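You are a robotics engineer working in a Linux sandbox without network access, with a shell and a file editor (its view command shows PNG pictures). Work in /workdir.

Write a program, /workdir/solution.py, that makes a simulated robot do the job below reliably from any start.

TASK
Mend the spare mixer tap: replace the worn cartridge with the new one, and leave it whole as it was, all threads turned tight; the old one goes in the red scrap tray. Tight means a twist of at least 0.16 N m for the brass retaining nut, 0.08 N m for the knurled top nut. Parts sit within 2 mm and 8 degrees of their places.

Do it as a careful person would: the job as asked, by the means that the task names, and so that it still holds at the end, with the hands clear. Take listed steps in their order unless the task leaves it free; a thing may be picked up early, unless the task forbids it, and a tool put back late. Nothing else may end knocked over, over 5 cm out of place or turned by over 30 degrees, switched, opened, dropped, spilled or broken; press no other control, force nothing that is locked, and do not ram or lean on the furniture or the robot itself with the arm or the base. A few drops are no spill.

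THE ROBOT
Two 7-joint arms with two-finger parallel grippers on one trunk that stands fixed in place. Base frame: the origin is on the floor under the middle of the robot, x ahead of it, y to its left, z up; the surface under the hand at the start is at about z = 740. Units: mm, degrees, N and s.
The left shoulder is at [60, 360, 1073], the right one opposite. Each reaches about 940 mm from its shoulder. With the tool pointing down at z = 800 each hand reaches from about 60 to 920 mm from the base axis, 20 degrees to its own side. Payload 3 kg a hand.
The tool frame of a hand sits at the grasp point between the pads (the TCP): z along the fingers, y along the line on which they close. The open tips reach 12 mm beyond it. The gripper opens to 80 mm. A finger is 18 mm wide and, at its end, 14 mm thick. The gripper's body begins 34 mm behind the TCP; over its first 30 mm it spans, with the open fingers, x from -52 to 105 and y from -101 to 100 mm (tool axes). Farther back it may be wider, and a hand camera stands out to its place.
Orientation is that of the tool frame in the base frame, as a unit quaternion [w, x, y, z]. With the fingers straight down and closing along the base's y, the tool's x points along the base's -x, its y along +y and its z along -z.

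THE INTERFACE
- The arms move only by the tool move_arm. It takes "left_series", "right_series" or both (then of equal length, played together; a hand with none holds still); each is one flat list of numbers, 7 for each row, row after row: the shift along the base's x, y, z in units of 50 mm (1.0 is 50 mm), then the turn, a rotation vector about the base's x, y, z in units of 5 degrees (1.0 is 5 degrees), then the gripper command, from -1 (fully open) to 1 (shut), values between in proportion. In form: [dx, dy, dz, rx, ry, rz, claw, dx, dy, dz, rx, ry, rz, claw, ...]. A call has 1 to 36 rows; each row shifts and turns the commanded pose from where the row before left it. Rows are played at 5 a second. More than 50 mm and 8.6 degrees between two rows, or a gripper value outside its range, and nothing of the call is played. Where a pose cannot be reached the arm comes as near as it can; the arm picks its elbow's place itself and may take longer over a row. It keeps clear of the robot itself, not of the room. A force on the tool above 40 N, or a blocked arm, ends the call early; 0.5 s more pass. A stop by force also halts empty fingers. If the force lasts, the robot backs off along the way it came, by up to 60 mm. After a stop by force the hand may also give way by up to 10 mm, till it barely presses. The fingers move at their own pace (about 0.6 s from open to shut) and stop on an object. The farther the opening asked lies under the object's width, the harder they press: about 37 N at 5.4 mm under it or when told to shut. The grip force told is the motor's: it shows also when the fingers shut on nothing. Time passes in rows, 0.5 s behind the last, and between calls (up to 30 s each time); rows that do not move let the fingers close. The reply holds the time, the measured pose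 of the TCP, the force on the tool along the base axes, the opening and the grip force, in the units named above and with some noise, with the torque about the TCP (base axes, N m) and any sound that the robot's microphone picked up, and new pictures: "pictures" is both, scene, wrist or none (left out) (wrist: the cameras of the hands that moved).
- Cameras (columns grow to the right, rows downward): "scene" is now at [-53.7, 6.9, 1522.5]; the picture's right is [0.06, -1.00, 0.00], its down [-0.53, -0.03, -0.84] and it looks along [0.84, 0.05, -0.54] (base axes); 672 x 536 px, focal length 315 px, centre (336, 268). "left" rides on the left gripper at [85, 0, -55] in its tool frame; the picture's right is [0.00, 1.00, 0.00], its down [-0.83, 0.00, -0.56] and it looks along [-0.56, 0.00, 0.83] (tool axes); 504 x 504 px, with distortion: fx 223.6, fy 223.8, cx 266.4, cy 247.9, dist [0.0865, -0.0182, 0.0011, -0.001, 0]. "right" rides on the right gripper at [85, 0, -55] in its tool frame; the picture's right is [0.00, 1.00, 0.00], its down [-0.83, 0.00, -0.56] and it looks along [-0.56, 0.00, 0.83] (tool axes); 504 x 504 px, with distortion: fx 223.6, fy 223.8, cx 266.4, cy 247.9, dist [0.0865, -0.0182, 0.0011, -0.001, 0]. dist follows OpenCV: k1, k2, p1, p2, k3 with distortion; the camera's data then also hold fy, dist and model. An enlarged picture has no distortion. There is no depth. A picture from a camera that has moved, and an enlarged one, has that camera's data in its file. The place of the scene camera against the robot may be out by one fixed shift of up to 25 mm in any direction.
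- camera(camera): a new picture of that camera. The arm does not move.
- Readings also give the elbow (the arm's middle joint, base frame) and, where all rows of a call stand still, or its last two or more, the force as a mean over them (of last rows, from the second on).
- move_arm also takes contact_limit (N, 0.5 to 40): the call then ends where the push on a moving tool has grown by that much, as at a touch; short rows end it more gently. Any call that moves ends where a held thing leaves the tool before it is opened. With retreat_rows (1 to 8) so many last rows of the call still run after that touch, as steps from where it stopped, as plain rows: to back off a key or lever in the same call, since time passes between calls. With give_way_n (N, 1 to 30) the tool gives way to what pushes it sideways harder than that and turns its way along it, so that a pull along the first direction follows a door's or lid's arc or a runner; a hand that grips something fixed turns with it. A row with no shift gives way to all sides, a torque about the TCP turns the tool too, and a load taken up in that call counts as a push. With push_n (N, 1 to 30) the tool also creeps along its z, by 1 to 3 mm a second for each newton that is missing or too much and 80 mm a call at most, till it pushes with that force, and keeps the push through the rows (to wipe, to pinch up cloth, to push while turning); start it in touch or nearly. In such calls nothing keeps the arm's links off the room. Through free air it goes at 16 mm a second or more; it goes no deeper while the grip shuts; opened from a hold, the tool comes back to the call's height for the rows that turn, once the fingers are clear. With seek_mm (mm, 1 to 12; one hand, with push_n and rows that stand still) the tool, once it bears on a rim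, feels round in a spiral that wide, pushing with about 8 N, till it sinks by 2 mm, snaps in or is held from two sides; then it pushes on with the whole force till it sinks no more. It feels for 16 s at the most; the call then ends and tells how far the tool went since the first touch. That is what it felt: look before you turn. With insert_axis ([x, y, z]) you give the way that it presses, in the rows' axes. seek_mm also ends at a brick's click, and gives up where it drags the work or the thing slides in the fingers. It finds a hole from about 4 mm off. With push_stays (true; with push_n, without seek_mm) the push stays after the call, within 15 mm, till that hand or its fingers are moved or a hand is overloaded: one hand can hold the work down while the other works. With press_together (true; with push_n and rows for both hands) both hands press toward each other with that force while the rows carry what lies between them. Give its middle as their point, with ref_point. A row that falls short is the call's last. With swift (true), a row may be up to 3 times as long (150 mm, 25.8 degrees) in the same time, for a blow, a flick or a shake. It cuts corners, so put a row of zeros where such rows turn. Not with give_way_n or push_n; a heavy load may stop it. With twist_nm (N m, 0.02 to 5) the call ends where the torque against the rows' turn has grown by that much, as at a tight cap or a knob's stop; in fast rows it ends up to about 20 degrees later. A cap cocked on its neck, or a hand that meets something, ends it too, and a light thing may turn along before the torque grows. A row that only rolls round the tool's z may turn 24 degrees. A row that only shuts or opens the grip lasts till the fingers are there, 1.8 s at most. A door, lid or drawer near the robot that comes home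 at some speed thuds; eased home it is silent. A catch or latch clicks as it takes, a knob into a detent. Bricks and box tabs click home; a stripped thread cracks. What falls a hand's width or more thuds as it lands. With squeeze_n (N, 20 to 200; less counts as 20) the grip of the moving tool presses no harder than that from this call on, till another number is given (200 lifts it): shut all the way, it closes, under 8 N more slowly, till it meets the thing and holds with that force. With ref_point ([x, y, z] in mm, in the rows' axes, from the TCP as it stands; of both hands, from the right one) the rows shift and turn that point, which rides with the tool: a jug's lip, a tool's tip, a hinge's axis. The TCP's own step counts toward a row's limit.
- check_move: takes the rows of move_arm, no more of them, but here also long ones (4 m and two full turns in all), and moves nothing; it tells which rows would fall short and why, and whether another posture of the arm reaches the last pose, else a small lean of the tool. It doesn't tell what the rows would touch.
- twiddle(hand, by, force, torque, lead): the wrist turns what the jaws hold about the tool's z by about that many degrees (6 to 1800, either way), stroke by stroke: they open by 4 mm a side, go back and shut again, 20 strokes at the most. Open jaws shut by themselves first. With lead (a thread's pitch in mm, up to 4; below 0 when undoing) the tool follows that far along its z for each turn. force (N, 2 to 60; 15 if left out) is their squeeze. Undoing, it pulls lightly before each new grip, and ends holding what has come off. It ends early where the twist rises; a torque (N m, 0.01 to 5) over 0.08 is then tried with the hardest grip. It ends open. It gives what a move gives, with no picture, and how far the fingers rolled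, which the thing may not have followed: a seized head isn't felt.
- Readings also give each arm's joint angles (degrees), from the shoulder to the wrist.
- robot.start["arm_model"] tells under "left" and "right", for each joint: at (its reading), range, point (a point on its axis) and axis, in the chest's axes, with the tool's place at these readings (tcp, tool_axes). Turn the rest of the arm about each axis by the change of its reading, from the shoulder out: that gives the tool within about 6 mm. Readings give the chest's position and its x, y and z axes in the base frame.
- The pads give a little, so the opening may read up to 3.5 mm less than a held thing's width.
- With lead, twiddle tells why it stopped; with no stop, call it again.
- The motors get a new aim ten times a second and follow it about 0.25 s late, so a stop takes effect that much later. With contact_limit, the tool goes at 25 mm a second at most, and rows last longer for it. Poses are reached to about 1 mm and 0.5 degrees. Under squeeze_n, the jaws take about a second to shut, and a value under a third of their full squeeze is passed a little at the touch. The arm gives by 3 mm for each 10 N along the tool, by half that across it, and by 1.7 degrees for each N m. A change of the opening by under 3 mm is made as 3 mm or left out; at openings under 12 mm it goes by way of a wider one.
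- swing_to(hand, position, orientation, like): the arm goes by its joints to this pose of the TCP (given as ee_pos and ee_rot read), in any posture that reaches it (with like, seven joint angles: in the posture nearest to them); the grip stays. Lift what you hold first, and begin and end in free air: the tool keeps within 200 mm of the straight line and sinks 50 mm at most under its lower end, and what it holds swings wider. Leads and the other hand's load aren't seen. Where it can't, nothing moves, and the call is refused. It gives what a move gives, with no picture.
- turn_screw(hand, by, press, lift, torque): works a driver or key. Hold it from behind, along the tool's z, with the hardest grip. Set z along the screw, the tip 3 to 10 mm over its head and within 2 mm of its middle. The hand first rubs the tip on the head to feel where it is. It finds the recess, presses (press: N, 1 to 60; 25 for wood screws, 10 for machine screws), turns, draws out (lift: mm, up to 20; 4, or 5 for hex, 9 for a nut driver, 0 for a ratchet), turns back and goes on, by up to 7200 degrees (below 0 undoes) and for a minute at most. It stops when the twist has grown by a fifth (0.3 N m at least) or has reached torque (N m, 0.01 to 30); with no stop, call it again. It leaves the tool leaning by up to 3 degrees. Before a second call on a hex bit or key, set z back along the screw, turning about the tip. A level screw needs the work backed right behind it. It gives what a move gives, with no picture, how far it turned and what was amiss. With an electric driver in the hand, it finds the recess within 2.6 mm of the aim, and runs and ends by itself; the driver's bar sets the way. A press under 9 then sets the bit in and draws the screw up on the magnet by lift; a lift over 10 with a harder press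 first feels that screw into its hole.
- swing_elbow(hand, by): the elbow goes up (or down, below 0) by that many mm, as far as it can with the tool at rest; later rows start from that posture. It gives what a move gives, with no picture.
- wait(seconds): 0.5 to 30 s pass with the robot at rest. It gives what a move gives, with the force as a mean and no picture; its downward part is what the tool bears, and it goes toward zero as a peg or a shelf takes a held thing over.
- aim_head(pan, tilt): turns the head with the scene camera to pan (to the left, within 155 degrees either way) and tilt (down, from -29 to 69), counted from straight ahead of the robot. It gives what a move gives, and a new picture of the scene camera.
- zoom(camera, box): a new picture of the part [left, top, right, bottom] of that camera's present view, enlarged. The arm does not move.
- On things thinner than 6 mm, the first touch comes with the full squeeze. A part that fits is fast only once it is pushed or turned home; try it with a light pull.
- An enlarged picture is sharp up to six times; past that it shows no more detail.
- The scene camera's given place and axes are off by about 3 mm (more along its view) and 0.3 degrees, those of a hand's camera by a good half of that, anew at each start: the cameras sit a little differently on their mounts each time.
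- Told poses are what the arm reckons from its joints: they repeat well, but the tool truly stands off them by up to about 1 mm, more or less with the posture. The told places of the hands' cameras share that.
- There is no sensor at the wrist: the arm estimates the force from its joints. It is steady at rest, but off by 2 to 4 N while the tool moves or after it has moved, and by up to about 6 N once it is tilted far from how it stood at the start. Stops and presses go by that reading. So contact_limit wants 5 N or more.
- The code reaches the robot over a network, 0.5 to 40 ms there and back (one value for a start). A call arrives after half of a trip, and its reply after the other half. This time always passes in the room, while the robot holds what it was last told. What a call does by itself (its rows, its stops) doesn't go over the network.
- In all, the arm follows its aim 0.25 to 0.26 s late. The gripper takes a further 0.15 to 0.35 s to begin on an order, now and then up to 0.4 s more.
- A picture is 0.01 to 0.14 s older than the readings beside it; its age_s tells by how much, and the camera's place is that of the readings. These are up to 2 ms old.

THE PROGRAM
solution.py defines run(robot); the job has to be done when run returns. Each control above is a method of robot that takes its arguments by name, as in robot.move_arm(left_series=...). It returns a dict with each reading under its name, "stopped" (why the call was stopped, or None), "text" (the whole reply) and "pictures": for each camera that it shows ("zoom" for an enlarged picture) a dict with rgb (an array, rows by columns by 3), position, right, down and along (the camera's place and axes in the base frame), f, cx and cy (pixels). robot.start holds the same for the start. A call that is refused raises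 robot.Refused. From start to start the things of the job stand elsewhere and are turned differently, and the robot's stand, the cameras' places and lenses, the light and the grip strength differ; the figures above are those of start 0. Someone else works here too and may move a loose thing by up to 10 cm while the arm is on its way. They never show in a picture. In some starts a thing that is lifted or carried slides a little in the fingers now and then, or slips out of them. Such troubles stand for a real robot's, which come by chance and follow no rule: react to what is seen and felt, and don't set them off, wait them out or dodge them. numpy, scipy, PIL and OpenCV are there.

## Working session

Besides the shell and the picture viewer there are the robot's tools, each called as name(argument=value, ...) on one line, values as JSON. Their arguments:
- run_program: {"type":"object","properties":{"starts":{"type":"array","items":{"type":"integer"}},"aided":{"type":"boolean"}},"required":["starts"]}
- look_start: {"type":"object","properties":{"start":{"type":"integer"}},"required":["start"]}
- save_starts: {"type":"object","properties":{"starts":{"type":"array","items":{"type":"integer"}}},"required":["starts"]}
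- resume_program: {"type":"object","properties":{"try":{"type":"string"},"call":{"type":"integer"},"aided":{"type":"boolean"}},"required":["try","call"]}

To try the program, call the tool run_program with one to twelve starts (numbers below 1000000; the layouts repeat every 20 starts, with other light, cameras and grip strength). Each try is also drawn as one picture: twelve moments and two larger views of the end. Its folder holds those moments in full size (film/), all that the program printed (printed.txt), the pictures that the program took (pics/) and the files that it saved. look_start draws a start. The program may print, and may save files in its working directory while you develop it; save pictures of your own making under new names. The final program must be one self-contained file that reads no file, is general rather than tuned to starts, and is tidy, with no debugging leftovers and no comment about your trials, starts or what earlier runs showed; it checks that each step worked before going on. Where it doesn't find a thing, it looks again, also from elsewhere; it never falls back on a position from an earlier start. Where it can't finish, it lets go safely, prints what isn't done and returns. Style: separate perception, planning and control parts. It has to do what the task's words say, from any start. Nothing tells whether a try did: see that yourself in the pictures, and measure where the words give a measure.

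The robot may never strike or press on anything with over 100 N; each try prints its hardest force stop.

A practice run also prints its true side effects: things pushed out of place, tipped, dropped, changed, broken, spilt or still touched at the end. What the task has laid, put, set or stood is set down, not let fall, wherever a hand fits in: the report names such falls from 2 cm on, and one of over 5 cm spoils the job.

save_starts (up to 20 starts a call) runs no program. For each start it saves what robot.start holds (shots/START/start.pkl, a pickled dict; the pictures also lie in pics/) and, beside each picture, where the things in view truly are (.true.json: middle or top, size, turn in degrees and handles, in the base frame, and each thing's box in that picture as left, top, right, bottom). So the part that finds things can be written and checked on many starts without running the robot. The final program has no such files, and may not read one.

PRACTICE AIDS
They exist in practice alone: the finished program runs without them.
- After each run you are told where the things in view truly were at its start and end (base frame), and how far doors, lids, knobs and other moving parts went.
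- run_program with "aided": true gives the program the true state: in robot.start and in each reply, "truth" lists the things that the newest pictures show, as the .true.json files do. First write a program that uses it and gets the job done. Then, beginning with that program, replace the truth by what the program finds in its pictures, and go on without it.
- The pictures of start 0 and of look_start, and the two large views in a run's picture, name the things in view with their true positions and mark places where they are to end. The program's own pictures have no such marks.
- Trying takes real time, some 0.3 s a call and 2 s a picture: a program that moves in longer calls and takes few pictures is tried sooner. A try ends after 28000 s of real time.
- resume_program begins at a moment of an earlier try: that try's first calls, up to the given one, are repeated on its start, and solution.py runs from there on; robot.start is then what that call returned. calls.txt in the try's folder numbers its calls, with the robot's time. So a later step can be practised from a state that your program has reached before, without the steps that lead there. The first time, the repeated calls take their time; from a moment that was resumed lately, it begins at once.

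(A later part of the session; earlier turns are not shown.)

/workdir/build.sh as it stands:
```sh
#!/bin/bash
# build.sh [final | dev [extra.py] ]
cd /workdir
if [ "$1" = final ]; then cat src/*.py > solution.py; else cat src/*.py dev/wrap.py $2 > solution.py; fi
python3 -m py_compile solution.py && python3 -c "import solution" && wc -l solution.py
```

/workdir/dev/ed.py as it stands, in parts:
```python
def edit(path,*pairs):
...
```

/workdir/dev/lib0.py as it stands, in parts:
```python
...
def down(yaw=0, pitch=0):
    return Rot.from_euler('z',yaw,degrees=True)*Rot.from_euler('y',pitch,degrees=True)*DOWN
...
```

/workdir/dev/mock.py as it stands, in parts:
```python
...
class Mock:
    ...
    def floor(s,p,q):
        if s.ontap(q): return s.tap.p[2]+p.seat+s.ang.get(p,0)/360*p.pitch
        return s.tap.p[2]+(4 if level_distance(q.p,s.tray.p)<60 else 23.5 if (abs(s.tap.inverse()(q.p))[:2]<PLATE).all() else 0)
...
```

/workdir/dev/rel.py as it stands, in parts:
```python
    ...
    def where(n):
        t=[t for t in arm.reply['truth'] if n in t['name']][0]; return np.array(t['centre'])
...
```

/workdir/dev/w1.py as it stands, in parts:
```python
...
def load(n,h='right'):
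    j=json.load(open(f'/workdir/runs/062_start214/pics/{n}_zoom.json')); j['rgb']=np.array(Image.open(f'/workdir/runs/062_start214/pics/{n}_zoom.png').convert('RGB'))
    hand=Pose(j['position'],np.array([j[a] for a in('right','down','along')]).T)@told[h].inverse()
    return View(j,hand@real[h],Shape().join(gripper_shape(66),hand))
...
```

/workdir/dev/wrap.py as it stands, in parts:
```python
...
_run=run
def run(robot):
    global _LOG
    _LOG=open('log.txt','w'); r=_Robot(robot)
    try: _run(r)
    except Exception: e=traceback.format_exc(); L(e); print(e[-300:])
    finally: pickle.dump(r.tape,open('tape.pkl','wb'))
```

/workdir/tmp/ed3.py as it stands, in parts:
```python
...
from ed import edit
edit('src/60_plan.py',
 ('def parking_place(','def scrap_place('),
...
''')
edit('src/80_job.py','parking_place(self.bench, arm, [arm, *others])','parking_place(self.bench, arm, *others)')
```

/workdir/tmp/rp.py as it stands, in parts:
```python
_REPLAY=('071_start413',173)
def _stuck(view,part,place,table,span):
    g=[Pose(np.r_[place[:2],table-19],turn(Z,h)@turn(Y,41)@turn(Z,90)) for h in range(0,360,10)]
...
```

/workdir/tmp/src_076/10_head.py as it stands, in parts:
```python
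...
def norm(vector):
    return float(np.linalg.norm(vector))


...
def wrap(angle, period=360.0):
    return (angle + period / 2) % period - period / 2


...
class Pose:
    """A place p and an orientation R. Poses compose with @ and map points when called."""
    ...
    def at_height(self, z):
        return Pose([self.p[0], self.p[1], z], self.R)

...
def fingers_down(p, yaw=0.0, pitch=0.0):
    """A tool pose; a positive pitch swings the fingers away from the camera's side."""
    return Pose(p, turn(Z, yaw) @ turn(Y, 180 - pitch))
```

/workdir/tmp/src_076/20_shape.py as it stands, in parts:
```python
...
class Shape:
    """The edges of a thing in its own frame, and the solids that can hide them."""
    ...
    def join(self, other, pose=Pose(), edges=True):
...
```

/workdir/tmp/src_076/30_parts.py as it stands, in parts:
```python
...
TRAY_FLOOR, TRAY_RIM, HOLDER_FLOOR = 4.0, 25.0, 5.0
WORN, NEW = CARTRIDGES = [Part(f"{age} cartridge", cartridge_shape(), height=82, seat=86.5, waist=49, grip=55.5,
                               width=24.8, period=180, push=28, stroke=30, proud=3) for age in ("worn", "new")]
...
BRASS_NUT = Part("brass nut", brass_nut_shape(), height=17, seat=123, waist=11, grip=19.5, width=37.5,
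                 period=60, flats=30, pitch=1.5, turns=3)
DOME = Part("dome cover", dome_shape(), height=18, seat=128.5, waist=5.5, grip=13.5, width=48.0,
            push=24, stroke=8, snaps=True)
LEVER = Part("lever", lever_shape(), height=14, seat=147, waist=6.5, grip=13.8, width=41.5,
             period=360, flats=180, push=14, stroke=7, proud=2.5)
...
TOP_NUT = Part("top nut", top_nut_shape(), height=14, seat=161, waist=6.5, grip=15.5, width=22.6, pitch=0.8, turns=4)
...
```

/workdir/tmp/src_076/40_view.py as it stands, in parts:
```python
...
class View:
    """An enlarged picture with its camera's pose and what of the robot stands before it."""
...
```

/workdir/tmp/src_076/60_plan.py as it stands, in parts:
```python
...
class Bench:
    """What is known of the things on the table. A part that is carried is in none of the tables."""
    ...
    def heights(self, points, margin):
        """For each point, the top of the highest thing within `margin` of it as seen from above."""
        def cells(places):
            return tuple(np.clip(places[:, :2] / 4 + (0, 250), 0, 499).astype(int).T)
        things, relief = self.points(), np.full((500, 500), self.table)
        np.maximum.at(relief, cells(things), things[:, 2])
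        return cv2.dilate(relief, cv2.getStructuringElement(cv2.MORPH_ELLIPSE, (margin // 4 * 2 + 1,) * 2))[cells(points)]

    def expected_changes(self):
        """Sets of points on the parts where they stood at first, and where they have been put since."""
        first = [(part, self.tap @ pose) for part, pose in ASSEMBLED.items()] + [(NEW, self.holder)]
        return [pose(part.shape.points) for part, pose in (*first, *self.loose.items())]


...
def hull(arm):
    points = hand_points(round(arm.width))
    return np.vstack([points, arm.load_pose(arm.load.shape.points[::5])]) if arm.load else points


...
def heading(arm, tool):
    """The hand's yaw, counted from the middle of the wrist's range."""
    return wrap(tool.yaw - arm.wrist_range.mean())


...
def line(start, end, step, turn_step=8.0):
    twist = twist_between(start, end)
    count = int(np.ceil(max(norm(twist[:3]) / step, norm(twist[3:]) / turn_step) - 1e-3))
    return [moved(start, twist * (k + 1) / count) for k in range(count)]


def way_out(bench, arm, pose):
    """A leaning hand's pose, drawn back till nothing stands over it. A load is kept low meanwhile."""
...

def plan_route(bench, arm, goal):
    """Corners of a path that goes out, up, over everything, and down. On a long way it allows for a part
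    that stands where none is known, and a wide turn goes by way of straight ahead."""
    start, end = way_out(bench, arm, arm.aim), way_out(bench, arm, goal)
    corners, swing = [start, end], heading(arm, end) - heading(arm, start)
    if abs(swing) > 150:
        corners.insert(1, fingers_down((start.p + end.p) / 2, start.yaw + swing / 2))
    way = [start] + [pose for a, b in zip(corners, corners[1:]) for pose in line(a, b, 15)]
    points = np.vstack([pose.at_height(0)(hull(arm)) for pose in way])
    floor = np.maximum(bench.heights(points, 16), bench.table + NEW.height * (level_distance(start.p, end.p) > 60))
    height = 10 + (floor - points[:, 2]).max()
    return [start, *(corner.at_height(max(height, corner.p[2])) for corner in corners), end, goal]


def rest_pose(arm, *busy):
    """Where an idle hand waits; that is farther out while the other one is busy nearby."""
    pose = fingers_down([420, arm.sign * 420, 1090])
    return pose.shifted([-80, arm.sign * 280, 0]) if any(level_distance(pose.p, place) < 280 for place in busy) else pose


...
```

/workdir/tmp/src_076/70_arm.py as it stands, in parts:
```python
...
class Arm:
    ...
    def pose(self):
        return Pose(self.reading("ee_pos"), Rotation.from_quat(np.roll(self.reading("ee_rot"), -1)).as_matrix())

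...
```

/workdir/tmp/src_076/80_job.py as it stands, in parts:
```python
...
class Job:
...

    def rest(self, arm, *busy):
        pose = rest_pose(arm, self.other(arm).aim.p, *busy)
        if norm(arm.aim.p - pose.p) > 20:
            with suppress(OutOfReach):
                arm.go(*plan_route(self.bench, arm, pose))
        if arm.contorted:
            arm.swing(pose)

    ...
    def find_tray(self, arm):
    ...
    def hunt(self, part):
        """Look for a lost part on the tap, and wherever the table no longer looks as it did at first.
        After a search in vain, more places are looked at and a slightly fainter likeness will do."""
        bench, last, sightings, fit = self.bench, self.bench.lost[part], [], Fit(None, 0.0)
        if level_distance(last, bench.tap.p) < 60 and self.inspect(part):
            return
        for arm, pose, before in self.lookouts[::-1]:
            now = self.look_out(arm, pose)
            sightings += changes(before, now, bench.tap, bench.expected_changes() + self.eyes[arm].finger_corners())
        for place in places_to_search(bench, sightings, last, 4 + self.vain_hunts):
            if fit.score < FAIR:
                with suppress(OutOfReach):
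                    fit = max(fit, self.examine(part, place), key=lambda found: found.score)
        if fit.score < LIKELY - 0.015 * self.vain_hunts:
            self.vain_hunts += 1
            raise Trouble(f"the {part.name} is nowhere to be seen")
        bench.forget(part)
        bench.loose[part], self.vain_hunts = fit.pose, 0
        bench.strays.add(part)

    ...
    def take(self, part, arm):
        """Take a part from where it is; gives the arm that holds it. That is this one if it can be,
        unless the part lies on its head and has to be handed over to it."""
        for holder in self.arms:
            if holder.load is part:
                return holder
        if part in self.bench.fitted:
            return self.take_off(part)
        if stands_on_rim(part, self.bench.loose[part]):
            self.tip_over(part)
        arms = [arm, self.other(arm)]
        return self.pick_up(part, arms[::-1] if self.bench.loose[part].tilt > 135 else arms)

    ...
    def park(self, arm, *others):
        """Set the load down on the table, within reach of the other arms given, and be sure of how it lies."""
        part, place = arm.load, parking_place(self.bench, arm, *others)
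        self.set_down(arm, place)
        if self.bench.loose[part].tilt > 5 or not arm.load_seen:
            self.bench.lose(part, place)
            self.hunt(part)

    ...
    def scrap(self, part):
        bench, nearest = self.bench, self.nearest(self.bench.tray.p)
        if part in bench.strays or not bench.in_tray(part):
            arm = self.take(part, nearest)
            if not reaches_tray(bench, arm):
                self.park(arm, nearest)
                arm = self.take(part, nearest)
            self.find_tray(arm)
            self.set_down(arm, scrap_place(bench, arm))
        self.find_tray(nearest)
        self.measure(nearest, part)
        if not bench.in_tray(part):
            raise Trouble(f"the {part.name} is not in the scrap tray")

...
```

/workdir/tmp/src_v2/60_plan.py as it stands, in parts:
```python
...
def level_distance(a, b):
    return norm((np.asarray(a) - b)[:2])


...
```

```bash
cd /workdir; cat > dev/state.py <<'E'
# dump (offline) or restore (resume) the job's state at the start of a hunt
import io
_PARTS={p.name:p for p in(WORN,NEW,BRASS_NUT,DOME,LEVER,TOP_NUT)}
class _P(pickle.Pickler):
    def persistent_id(s,o):
        if isinstance(o,Part): return('part',o.name)
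        if isinstance(o,Pose): return('pose',o.p.tolist(),o.R.tolist())
        if isinstance(o,View): return('view',o.f,o.centre.tolist(),o.rgb.tobytes(),o.camera.p.tolist(),o.camera.R.tolist())
        if isinstance(o,Arm): return('arm',o.side)
def _dump(job,path):
    _P(open(path,'wb')).dump(dict(bench=vars(job.bench),arms=job.arms,mounts={a:e.mount for a,e in job.eyes.items()},lookouts=job.lookouts,left=len(job.agenda),start=job.robot.start,aims={a:(a.aim,a.opening,a.free_place,a.free_wrist) for a in job.arms}))
def _restore(robot,path):
    arms={}
    class U(pickle.Unpickler):
        def persistent_load(s,i):
            if i[0]=='part': return _PARTS[i[1]]
            if i[0]=='pose': return Pose(*i[1:])
            if i[0]=='arm': return i[1]
            return View(dict(f=i[1],cx=i[2][0]+.5,cy=i[2][1]+.5,rgb=np.frombuffer(i[3],np.uint8).reshape(504,504,3)),Pose(*i[4:]),Shape())
    View.count=0; S=U(open(path,'rb')).load(); now=robot.start; robot.start=S['start']; job=Job(robot); A={a.side:a for a in job.arms}
    job.bench=Bench(**S['bench']); job.arms=[A[s] for s in S['arms']]; job.lookouts=[(A[a],p,v) for a,p,v in S['lookouts']]; job.agenda=job.agenda[-S['left']:]
    for s,a in A.items(): job.eyes[a].mount=S['mounts'][s]; a.reply=now; a.aim,a.opening,a.free_place,a.free_wrist=S['aims'][s]
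    def first():
        for part in list(job.bench.lost): job.hunt(part)
    job.survey=lambda:None; job.note_table=first
    return job
E
cat > dev/dumpstate.py <<'E'
import sys,glob,os
src=''.join(open(f).read() for f in sorted(glob.glob('/workdir/src/*.py'))+['/workdir/dev/wrap.py','/workdir/dev/state.py']); exec(src)
run_,part=sys.argv[1:3]; _REPLAY=(run_,400); os.makedirs('/tmp/st',exist_ok=True); os.chdir('/tmp/st')
def _HOOK(job,name,a):
    if name=='hunt' and a[0].name.startswith(part): _dump(job,f'/workdir/tmp/{run_}.state'); print('call',job.robot.n); os._exit(0) if sys.stdout.flush() else sys.exit()
class R: Refused=KeyError; start=None
run(R)
E
(python3 dev/dumpstate.py 071_start413 worn &  python3 dev/dumpstate.py 075_start445 new; wait); ls -la tmp/*.state
python3 - <<'E'
s=open('/workdir/tmp/rp.py').read().replace("_REPLAY=('071_start413',173)\n",open('/workdir/dev/state.py').read())
s+="def _run(r): _restore(r,'/workdir/tmp/071_start413.state').run()\n"
open('/workdir/tmp/rp.py','w').write(s)
E
./build.sh dev tmp/rp.py
```

```text
Setback: the new cartridge slipped out of the fingers
call 180
Setback: the lever slipped out of the fingers
Setback: the worn cartridge does not come off
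Setback: the worn cartridge slipped out of the fingers
call 160
-rw-r--r-- 1 agent agent 10234710 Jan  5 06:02 tmp/071_start413.state
-rw-r--r-- 1 agent agent 10234693 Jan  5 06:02 tmp/075_start445.state
2100 solution.py
```

resume_program(try="071_start413", call=160)

```text
start 413: the program ran to its end; ended at 336 s after 51 calls; force stops 1, the hardest at 190 N; side effects: bt worn is still touched; picture: runs/078_start413/film.png
truly, at the start (base frame, mm): spare mixer tap middle [771.0, 136.0, 794.0], turned -89.0 degrees; new cartridge middle [785.0, 394.0, 776.0], turned -91.0 degrees; tap lever middle [750.0, 136.0, 888.0], turned -89.0 degrees; dome cover middle [782.0, 136.0, 867.0], turned -89.0 degrees; knurled top nut middle [782.0, 136.0, 898.0], turned -89.0 degrees; red scrap tray top [810.0, -158.0, 734.0], turned -87.0 degrees
truly, at the end (base frame, mm): spare mixer tap middle [771.0, 136.0, 794.0], turned -89.0 degrees; new cartridge middle [785.0, 394.0, 776.0], turned -91.0 degrees; tap lever middle [554.0, 19.0, 742.0], turned -95.0 degrees; brass retaining nut middle [582.0, 149.0, 739.0], turned -89.0 degrees; dome cover middle [579.0, 358.0, 739.0], turned -89.0 degrees; knurled top nut middle [580.0, 254.0, 737.0], turned -86.0 degrees; worn cartridge middle [633.0, -1.0, 790.0], turned 30.0 degrees; red scrap tray top [813.0, -158.0, 734.0], turned -89.0 degrees; scrap tray middle [813.0, -158.0, 743.0], turned -89.0 degrees; leaflet middle [1006.0, 142.0, 863.0], turned -89.0 degrees; spares tray middle [785.0, 394.0, 739.0], turned -91.0 degrees
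0.4080221354961395 [672.74 -61.6  711.08] yaw -145.8 tilt 38.8 302.3
0.6165206432342529 [664.32 -53.2  711.08] yaw -149.1 tilt 43.0 308.0 [-1.48  1.47  0.  ]
0.6208781003952026 [659.69 -45.74 711.08] yaw -149.3 tilt 42.6 311.0 [-1.54  2.49  0.  ]
0.6094948053359985 [656.14 -39.58 711.08] yaw -149.4 tilt 43.0 313.5 [-1.42  2.46  0.  ]
the right arm was stopped in row 1 (right hand): the force on the tool passed its limit at 190 N (the readings are from after the stop); the commanded pose is now the measured one
320.0 24.9
[628.1   7.7 755.4] [2.3, -1.0, -1.8] 24.6
[628.1   7.8 757.3] [2.3, -1.6, -1.2] 24.6
[628.2   7.7 759.3] [2.4, -1.0, -1.2] 24.6
[628.2   7.7 761.3] [1.9, -1.8, -1.0] 24.6
[628.3   7.4 763.3] [2.1, -1.2, -1.3] 24.6
[628.1   7.3 765.1] [1.5, -1.0, -0.2] 24.6
[628.3   7.4 767. ] [2.3, -1.1, -0.4] 24.6
[628.3   7.4 768.9] [1.6, -0.1, -1.7] 24.6
[628.2   7.3 770.8] [2.7, 0.4, -1.6] 24.6
[628.4   7.1 772.6] [3.5, 0.2, -2.2] 24.6
[628.2   7.8 774.9] [2.0, -1.1, -1.2] 24.6
[628.1   8.1 777.2] [2.6, -2.3, -2.4] 24.6
[628.4   7.8 779. ] [1.9, -0.9, -1.0] 24.6
[628.5   7.9 781.1] [2.9, 0.1, -1.8] 24.6
[628.3   7.8 783.2] [1.3, -0.4, -0.9] 24.6
[628.4   7.6 785.2] [1.8, -1.6, -1.5] 24.6
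[628.4   7.4 787.1] [2.1, -0.7, -1.5] 24.6
[628.5   7.6 789. ] [-0.2, 0.6, -1.1] 24.6
[628.4   7.5 790.9] [0.4, -1.3, -1.6] 24.6
[628.4   7.2 793.3] [1.4, -1.9, -1.7] 24.6
[628.7   7.4 795.4] [1.0, -1.5, -1.8] 24.6
[628.5   7.3 797.3] [1.7, -1.2, -0.6] 24.6
ine 2032, in g
    try: r=fn(s,*a,**k)
           ~~^^^^^^^^^^
  File "solution.py", line 1726, in hunt
    fit = max(fit, self.examine(part, place), key=lambda found: found.score)
                   ~~~~~~~~~~~~^^^^^^^^^^^^^
  File "solution.py", line 2097, in _ex
    raise SystemError
SystemError
```

```bash
cd /workdir; python3 - <<'E'
import sys; sys.path.insert(0,'dev')
from ed import edit
edit('src/60_plan.py',('def plan_route(bench, arm, goal):','def rest_pose'),'''def clear_heights(arm, way, floor):
    """For each pose of a way, the height at which the hand and its load clear a floor, given as a function of points."""
    points = np.vstack([pose.at_height(0)(hull(arm)) for pose in way])
    return 10 + (floor(points) - points[:, 2]).reshape(len(way), -1).max(1)


def low_road(bench, arm, way):
    """Corners along a way that keep a load as low as may be, so that it does not fall far if it slips."""
    needed = clear_heights(arm, way, lambda points: np.maximum(bench.heights(points, 24), bench.heights_if_moved(points)))
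    needed[[0, -1]] = np.maximum(needed[[0, -1]], (way[0].p[2], way[-1].p[2]))
    needed = np.minimum(np.maximum.accumulate(needed), np.maximum.accumulate(needed[::-1])[::-1])
    marks = np.unique(np.linspace(0, len(way) - 1, 14).round().astype(int))
    return [way[mark].at_height(needed[before:after + 1].max())
            for before, mark, after in zip([0, *marks], marks, [*marks[1:], marks[-1]])]


def plan_route(bench, arm, goal):
    """Corners of a path that goes out, up, over everything, and down. On a long way it allows for a part
    that stands where none is known, and a wide turn goes by way of straight ahead."""
    start, end = way_out(bench, arm, arm.aim), way_out(bench, arm, goal)
    corners, swing, long = [start, end], heading(arm, end) - heading(arm, start), level_distance(start.p, end.p) > 60
    if abs(swing) > 150:
        corners.insert(1, fingers_down((start.p + end.p) / 2, start.yaw + swing / 2))
    way = [start] + [pose for a, b in zip(corners, corners[1:]) for pose in line(a, b, 15)]
    if arm.load and long and min(start.tilt, end.tilt) > 135:
        return [start, *low_road(bench, arm, way), end, goal]
    height = clear_heights(arm, way, lambda points: bench.heights(points, 16).clip(bench.table + NEW.height * long)).max()
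    return [start, *(corner.at_height(max(height, corner.p[2])) for corner in corners), end, goal]


''','''    def expected_changes(self):''','''    def heights_if_moved(self, points):
        """For each point, how high a part may reach there if someone has moved it. Only the cartridges are tall."""
        tall = np.zeros(len(points), bool)
        for part in set(CARTRIDGES) & set(self.loose):
            tall |= np.linalg.norm((points - self.loose[part].p)[:, :2], axis=1) < 125
        return self.table + np.where(tall, NEW.height + HOLDER_FLOOR, TRAY_RIM)

    def expected_changes(self):''')
edit('src/80_job.py','''        for holder in self.arms:
            if holder.load is part:
                return holder
''','''        if self.holding(part):
            return self.holding(part)
''','''    def rest(self, arm, *busy):''','''    def holding(self, part):
        return next((arm for arm in self.arms if arm.load is part), None)

    def rest(self, arm, *busy):''','''            arm = self.take(part, nearest)
            if not reaches_tray''','''            self.find_tray(self.holding(part) or self.arms[0])
            arm = self.take(part, nearest)
            if not reaches_tray''','''            self.find_tray(arm)
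            self.set_down''','''            self.set_down''','0.015 * self.vain_hunts','0.01 * self.vain_hunts')
E
cat dev/mock.py | head -70
```

```text
"""crude offline stand-in for the robot: python3 dev/mock.py [slip: part nth-carry tilt dx dy heading]"""
import sys,os,glob,pickle,copy
os.makedirs('/workdir/tmp/mock',exist_ok=True); os.chdir('/workdir/tmp/mock'); os.system('rm -f *.jpg')
for f in sorted(glob.glob('/workdir/src/*.py'))+['/workdir/dev/wrap.py']: exec(compile(open(f).read(),f,'exec'))
class Mock:
    class Refused(Exception): pass
    def __init__(s,tap=(734,178,734.5,6.7),slip=None):
        s.start=pickle.load(open('/workdir/shots/1/start.pkl','rb')); s.slip=slip; s.carries=0; s.t=0; s.F=0; s.sunk=np.zeros(3)
        s.tap=upright(tap[:3],tap[3]); s.tray=s.tap@upright([0,-295,0],90); s.hand={}; s.w={}; s.held={}; s.q7={}; s.mount={}
        for h in('left','right'):
            s.hand[h]=Pose(s.start[h+'_ee_pos'],Rotation.from_quat(np.roll(s.start[h+'_ee_rot'],-1)).as_matrix()); s.w[h]=80; s.held[h]=None; s.q7[h]=s.start[h+'_joint angles'][-1]
            l=s.start['pictures'][h]; s.mount[h]=s.hand[h].inverse()@Pose(l['position'],np.array([l[a] for a in('right','down','along')]).T)
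        s.P={p:s.tap@Pose(p.seat*Z) for p in(WORN,BRASS_NUT,DOME,LEVER,TOP_NUT)}; s.P[NEW]=s.tap@upright([0,265,5],4); s.ang={BRASS_NUT:0,TOP_NUT:0}
    def reply(s,stopped=None,**k):
        r=dict(stopped=stopped,text=stopped or '',clock=round(s.t,1),**k)
        for h,p in s.hand.items():
            r.update({h+'_ee_pos':list(p.p),h+'_ee_rot':list(np.roll(Rotation.from_matrix(p.R).as_quat(),1)),h+'_width':round(s.w[h],1),h+'_joint angles':[0]*6+[round(s.q7[h],1)],h+'_ft_force':[0,0,s.F],h+'_torque':[0,0,0],h+'_grip_force':38})
        return r
    def check_move(s,**k): return dict(text='every row is in reach')
    def swing_to(s,hand,position,orientation,like): s.hand[hand]=fingers_down(position); s.q7[hand]=0; return s.reply()
    def wait(s,seconds): s.t+=1; return s.reply()
    def twiddle(s,hand,by,**k):
        d=min(by,s.ang[TOP_NUT]); s.ang[TOP_NUT]-=d; s.held[hand]=None; s.w[hand]=36; s.P[TOP_NUT]=s.P[TOP_NUT].at_height(s.floor(TOP_NUT,s.P[TOP_NUT]))
        return s.reply('twist asked' if d<by else None,**{'fingers rolled':d})
    def ontap(s,q): return level_distance(q.p,s.tap.p)<3
    def floor(s,p,q):
        if s.ontap(q): return s.tap.p[2]+p.seat+s.ang.get(p,0)/360*p.pitch
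        return s.tap.p[2]+(4 if level_distance(q.p,s.tray.p)<60 else 23.5 if (abs(s.tap.inverse()(q.p))[:2]<PLATE).all() else 0)
    def drop(s,p,q): s.P[p]=q.shifted((s.floor(p,q)-q(p.shape.points)[:,2].min())*Z)
    def move_arm(s,contact_limit=None,twist_nm=None,squeeze_n=None,**k):
        (key,rows),=k.items(); h=key.split('_')[0]; rows=np.reshape(rows,(-1,7)); assert 1<=len(rows)<=36; s.t+=.6
        sh=np.array([60,360 if h=='left' else -360,1073])
        for r in rows:
            a=s.hand[h]; d,w=r[:3]*50,r[3:6]*5; assert norm(d)<=50.01 and (norm(w)<8.61 or norm(np.cross(w,a.R[:,2]))<.3 and norm(w)<24.01 and norm(d)<1),(d,w)
            b=moved(a,np.r_[d,w]); s.t+=.2; az=lambda p:np.degrees(np.arctan2(*(p.p-sh)[1::-1]))
            sg=1 if h=='left' else -1; q7=s.q7[h]-sg*(.93*w@a.R[:,2]+(az(b)-az(a)))
            if norm(b(WRIST)-sh)>810 or (b.tilt>170 and not -209<q7<125): r=s.reply(); r['text']=f'out of reach {q7:.0f}'; return r
            if b.tilt>178 and abs(b.yaw)<12 and abs(q7)<100 and norm(w)<8.6: q7=sg*(b.yaw-az(b))
            if s.held[h]:
                p,rel=s.held[h]; q=b@rel; low=q(p.shape.points)[:,2].min()-s.floor(p,q)
                if p.pitch and s.ontap(q) and (low<1.5 or s.ang[p]<360*p.turns):
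                    n=min(360*p.turns,s.ang[p]+w[2])
                    if n<0 and p.period: assert twist_nm; return s.reply('torque asked')
                    if low>3 and n<360*p.turns: assert contact_limit; return s.reply('force asked')
                    s.ang[p]=max(n,0)
                    if abs(w[2])>1: q=q.at_height(s.floor(p,q)); s.held[h]=p,b.inverse()@q; low=0
                if low<-.6 and d[2]<0: s.hand[h]=b.shifted(-low*Z); s.P[p]=q.shifted(-low*Z); return s.reply('force asked' if contact_limit else 'overload')
                s.P[p]=q
                if s.slip and p.name.startswith(s.slip[0]) and norm(d[:2])>10 and 100<level_distance(b.p,s.tap.p)<135 and s.carries>=0:
                    s.carries+=1
                    if s.carries>=s.slip[1]:
                        s.carries=-1; s.held[h]=None; s.w[h]=0; s.drop(p,Pose(s.tap([*s.slip[3:5],0]),turn(Z,s.slip[5])@turn(Y,s.slip[2]))); return s.reply('the held thing left the tool')
            s.hand[h]=b; s.q7[h]=q7; want=(1-r[6])*40
            assert b(hand_points(s.w[h]))[:,2].min()>s.tap.p[2]-2.5,'hand in table'
            if s.held[h] and want>s.w[h]+1:
                p,_=s.held[h]; s.held[h]=None; q=s.P[p]
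                if not any(x and x[0] is p for x in s.held.values()):
                    L('   ~ released',p.name,PS(q)); s.drop(p,upright(q.p,q.yaw) if q.tilt<40 else q)
            if not s.held[h]:
                was=s.w[h]; s.w[h]=want
                for p,q in sorted(s.P.items(),key=lambda x:x[0].width):
                    if norm(q(p.waist*Z)-b(6*Z))<9 and want<p.width<was: s.held[h]=p,b.inverse()@q; s.w[h]=p.width
                    if p in CARTRIDGES and norm(q(20*Z)-b(6*Z))<9 and want<34.5<was: s.held[h]=p,b.inverse()@q; s.w[h]=34.5
        return s.reply()
    def zoom(s,camera,box):
        l=s.start['pictures'][camera]; cam=s.hand[camera]@s.mount[camera]; k=504/(box[2]-box[0])
        c=cv2.undistortPoints(np.array([[[(box[0]+box[2])/2,(box[1]+box[3])/2]]]),np.array([[l['f'],0,l['cx']],[0,l['f'],l['cy']],[0,0,1]]),np.array(l['dist'],float))[0,0]
        im=np.full((504,504,3),190,np.uint8); pic=dict(rgb=im,f=l['f']*k,cx=252-c[0]*l['f']*k,cy=252-c[1]*l['f']*k); v=View(pic,cam,Shape())
        for sh,q,col in((TRAY_SHAPE,s.tray,(200,30,30)),(NEW.shape,s.P[NEW],(60,90,230))):
            if cam.inverse()(q(sh.points))[:,2].min()>10: cv2.fillConvexPoly(im,cv2.convexHull(v.project(q(sh.points)).astype(np.int32)),col)
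```

```bash
cd /workdir && ls && ./build.sh dev && wc -l src/*.py && diff -r tmp/src_076 src
```

```text
__pycache__
build.sh
dev
last.sh
lg.sh
mont.py
pics
runs
shots
solution.py
src
start0
tmp
2079 solution.py
  114 src/10_head.py
  135 src/20_shape.py
  143 src/30_parts.py
   98 src/40_view.py
   95 src/50_fit.py
  288 src/55_eye.py
  427 src/60_plan.py
  293 src/70_arm.py
  402 src/80_job.py
 1995 total
diff -r tmp/src_076/60_plan.py src/60_plan.py
74a75,81
>     def heights_if_moved(self, points):
>         """For each point, how high a part may reach there if someone has moved it. Only the cartridges are tall."""
>         tall = np.zeros(len(points), bool)
>         for part in set(CARTRIDGES) & set(self.loose):
>             tall |= np.linalg.norm((points - self.loose[part].p)[:, :2], axis=1) < 125
>         return self.table + np.where(tall, NEW.height + HOLDER_FLOOR, TRAY_RIM)
> 
158a166,181
> def clear_heights(arm, way, floor):
>     """For each pose of a way, the height at which the hand and its load clear a floor, given as a function of points."""
>     points = np.vstack([pose.at_height(0)(hull(arm)) for pose in way])
>     return 10 + (floor(points) - points[:, 2]).reshape(len(way), -1).max(1)
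> 
> 
> def low_road(bench, arm, way):
>     """Corners along a way that keep a load as low as may be, so that it does not fall far if it slips."""
>     needed = clear_heights(arm, way, lambda points: np.maximum(bench.heights(points, 24), bench.heights_if_moved(points)))
>     needed[[0, -1]] = np.maximum(needed[[0, -1]], (way[0].p[2], way[-1].p[2]))
>     needed = np.minimum(np.maximum.accumulate(needed), np.maximum.accumulate(needed[::-1])[::-1])
>     marks = np.unique(np.linspace(0, len(way) - 1, 14).round().astype(int))
>     return [way[mark].at_height(needed[before:after + 1].max())
>             for before, mark, after in zip([0, *marks], marks, [*marks[1:], marks[-1]])]
> 
> 
163c186
<     corners, swing = [start, end], heading(arm, end) - heading(arm, start)
---
>     corners, swing, long = [start, end], heading(arm, end) - heading(arm, start), level_distance(start.p, end.p) > 60
167,169c190,192
<     points = np.vstack([pose.at_height(0)(hull(arm)) for pose in way])
<     floor = np.maximum(bench.heights(points, 16), bench.table + NEW.height * (level_distance(start.p, end.p) > 60))
<     height = 10 + (floor - points[:, 2]).max()
---
>     if arm.load and long and min(start.tilt, end.tilt) > 135:
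>         return [start, *low_road(bench, arm, way), end, goal]
>     height = clear_heights(arm, way, lambda points: bench.heights(points, 16).clip(bench.table + NEW.height * long)).max()
diff -r tmp/src_076/80_job.py src/80_job.py
26a27,29
>     def holding(self, part):
>         return next((arm for arm in self.arms if arm.load is part), None)
> 
157c160
<         if fit.score < LIKELY - 0.015 * self.vain_hunts:
---
>         if fit.score < LIKELY - 0.01 * self.vain_hunts:
225,227c228,229
<         for holder in self.arms:
<             if holder.load is part:
<                 return holder
---
>         if self.holding(part):
>             return self.holding(part)
306a309
>             self.find_tray(self.holding(part) or self.arms[0])
311d313
<             self.find_tray(arm)
```

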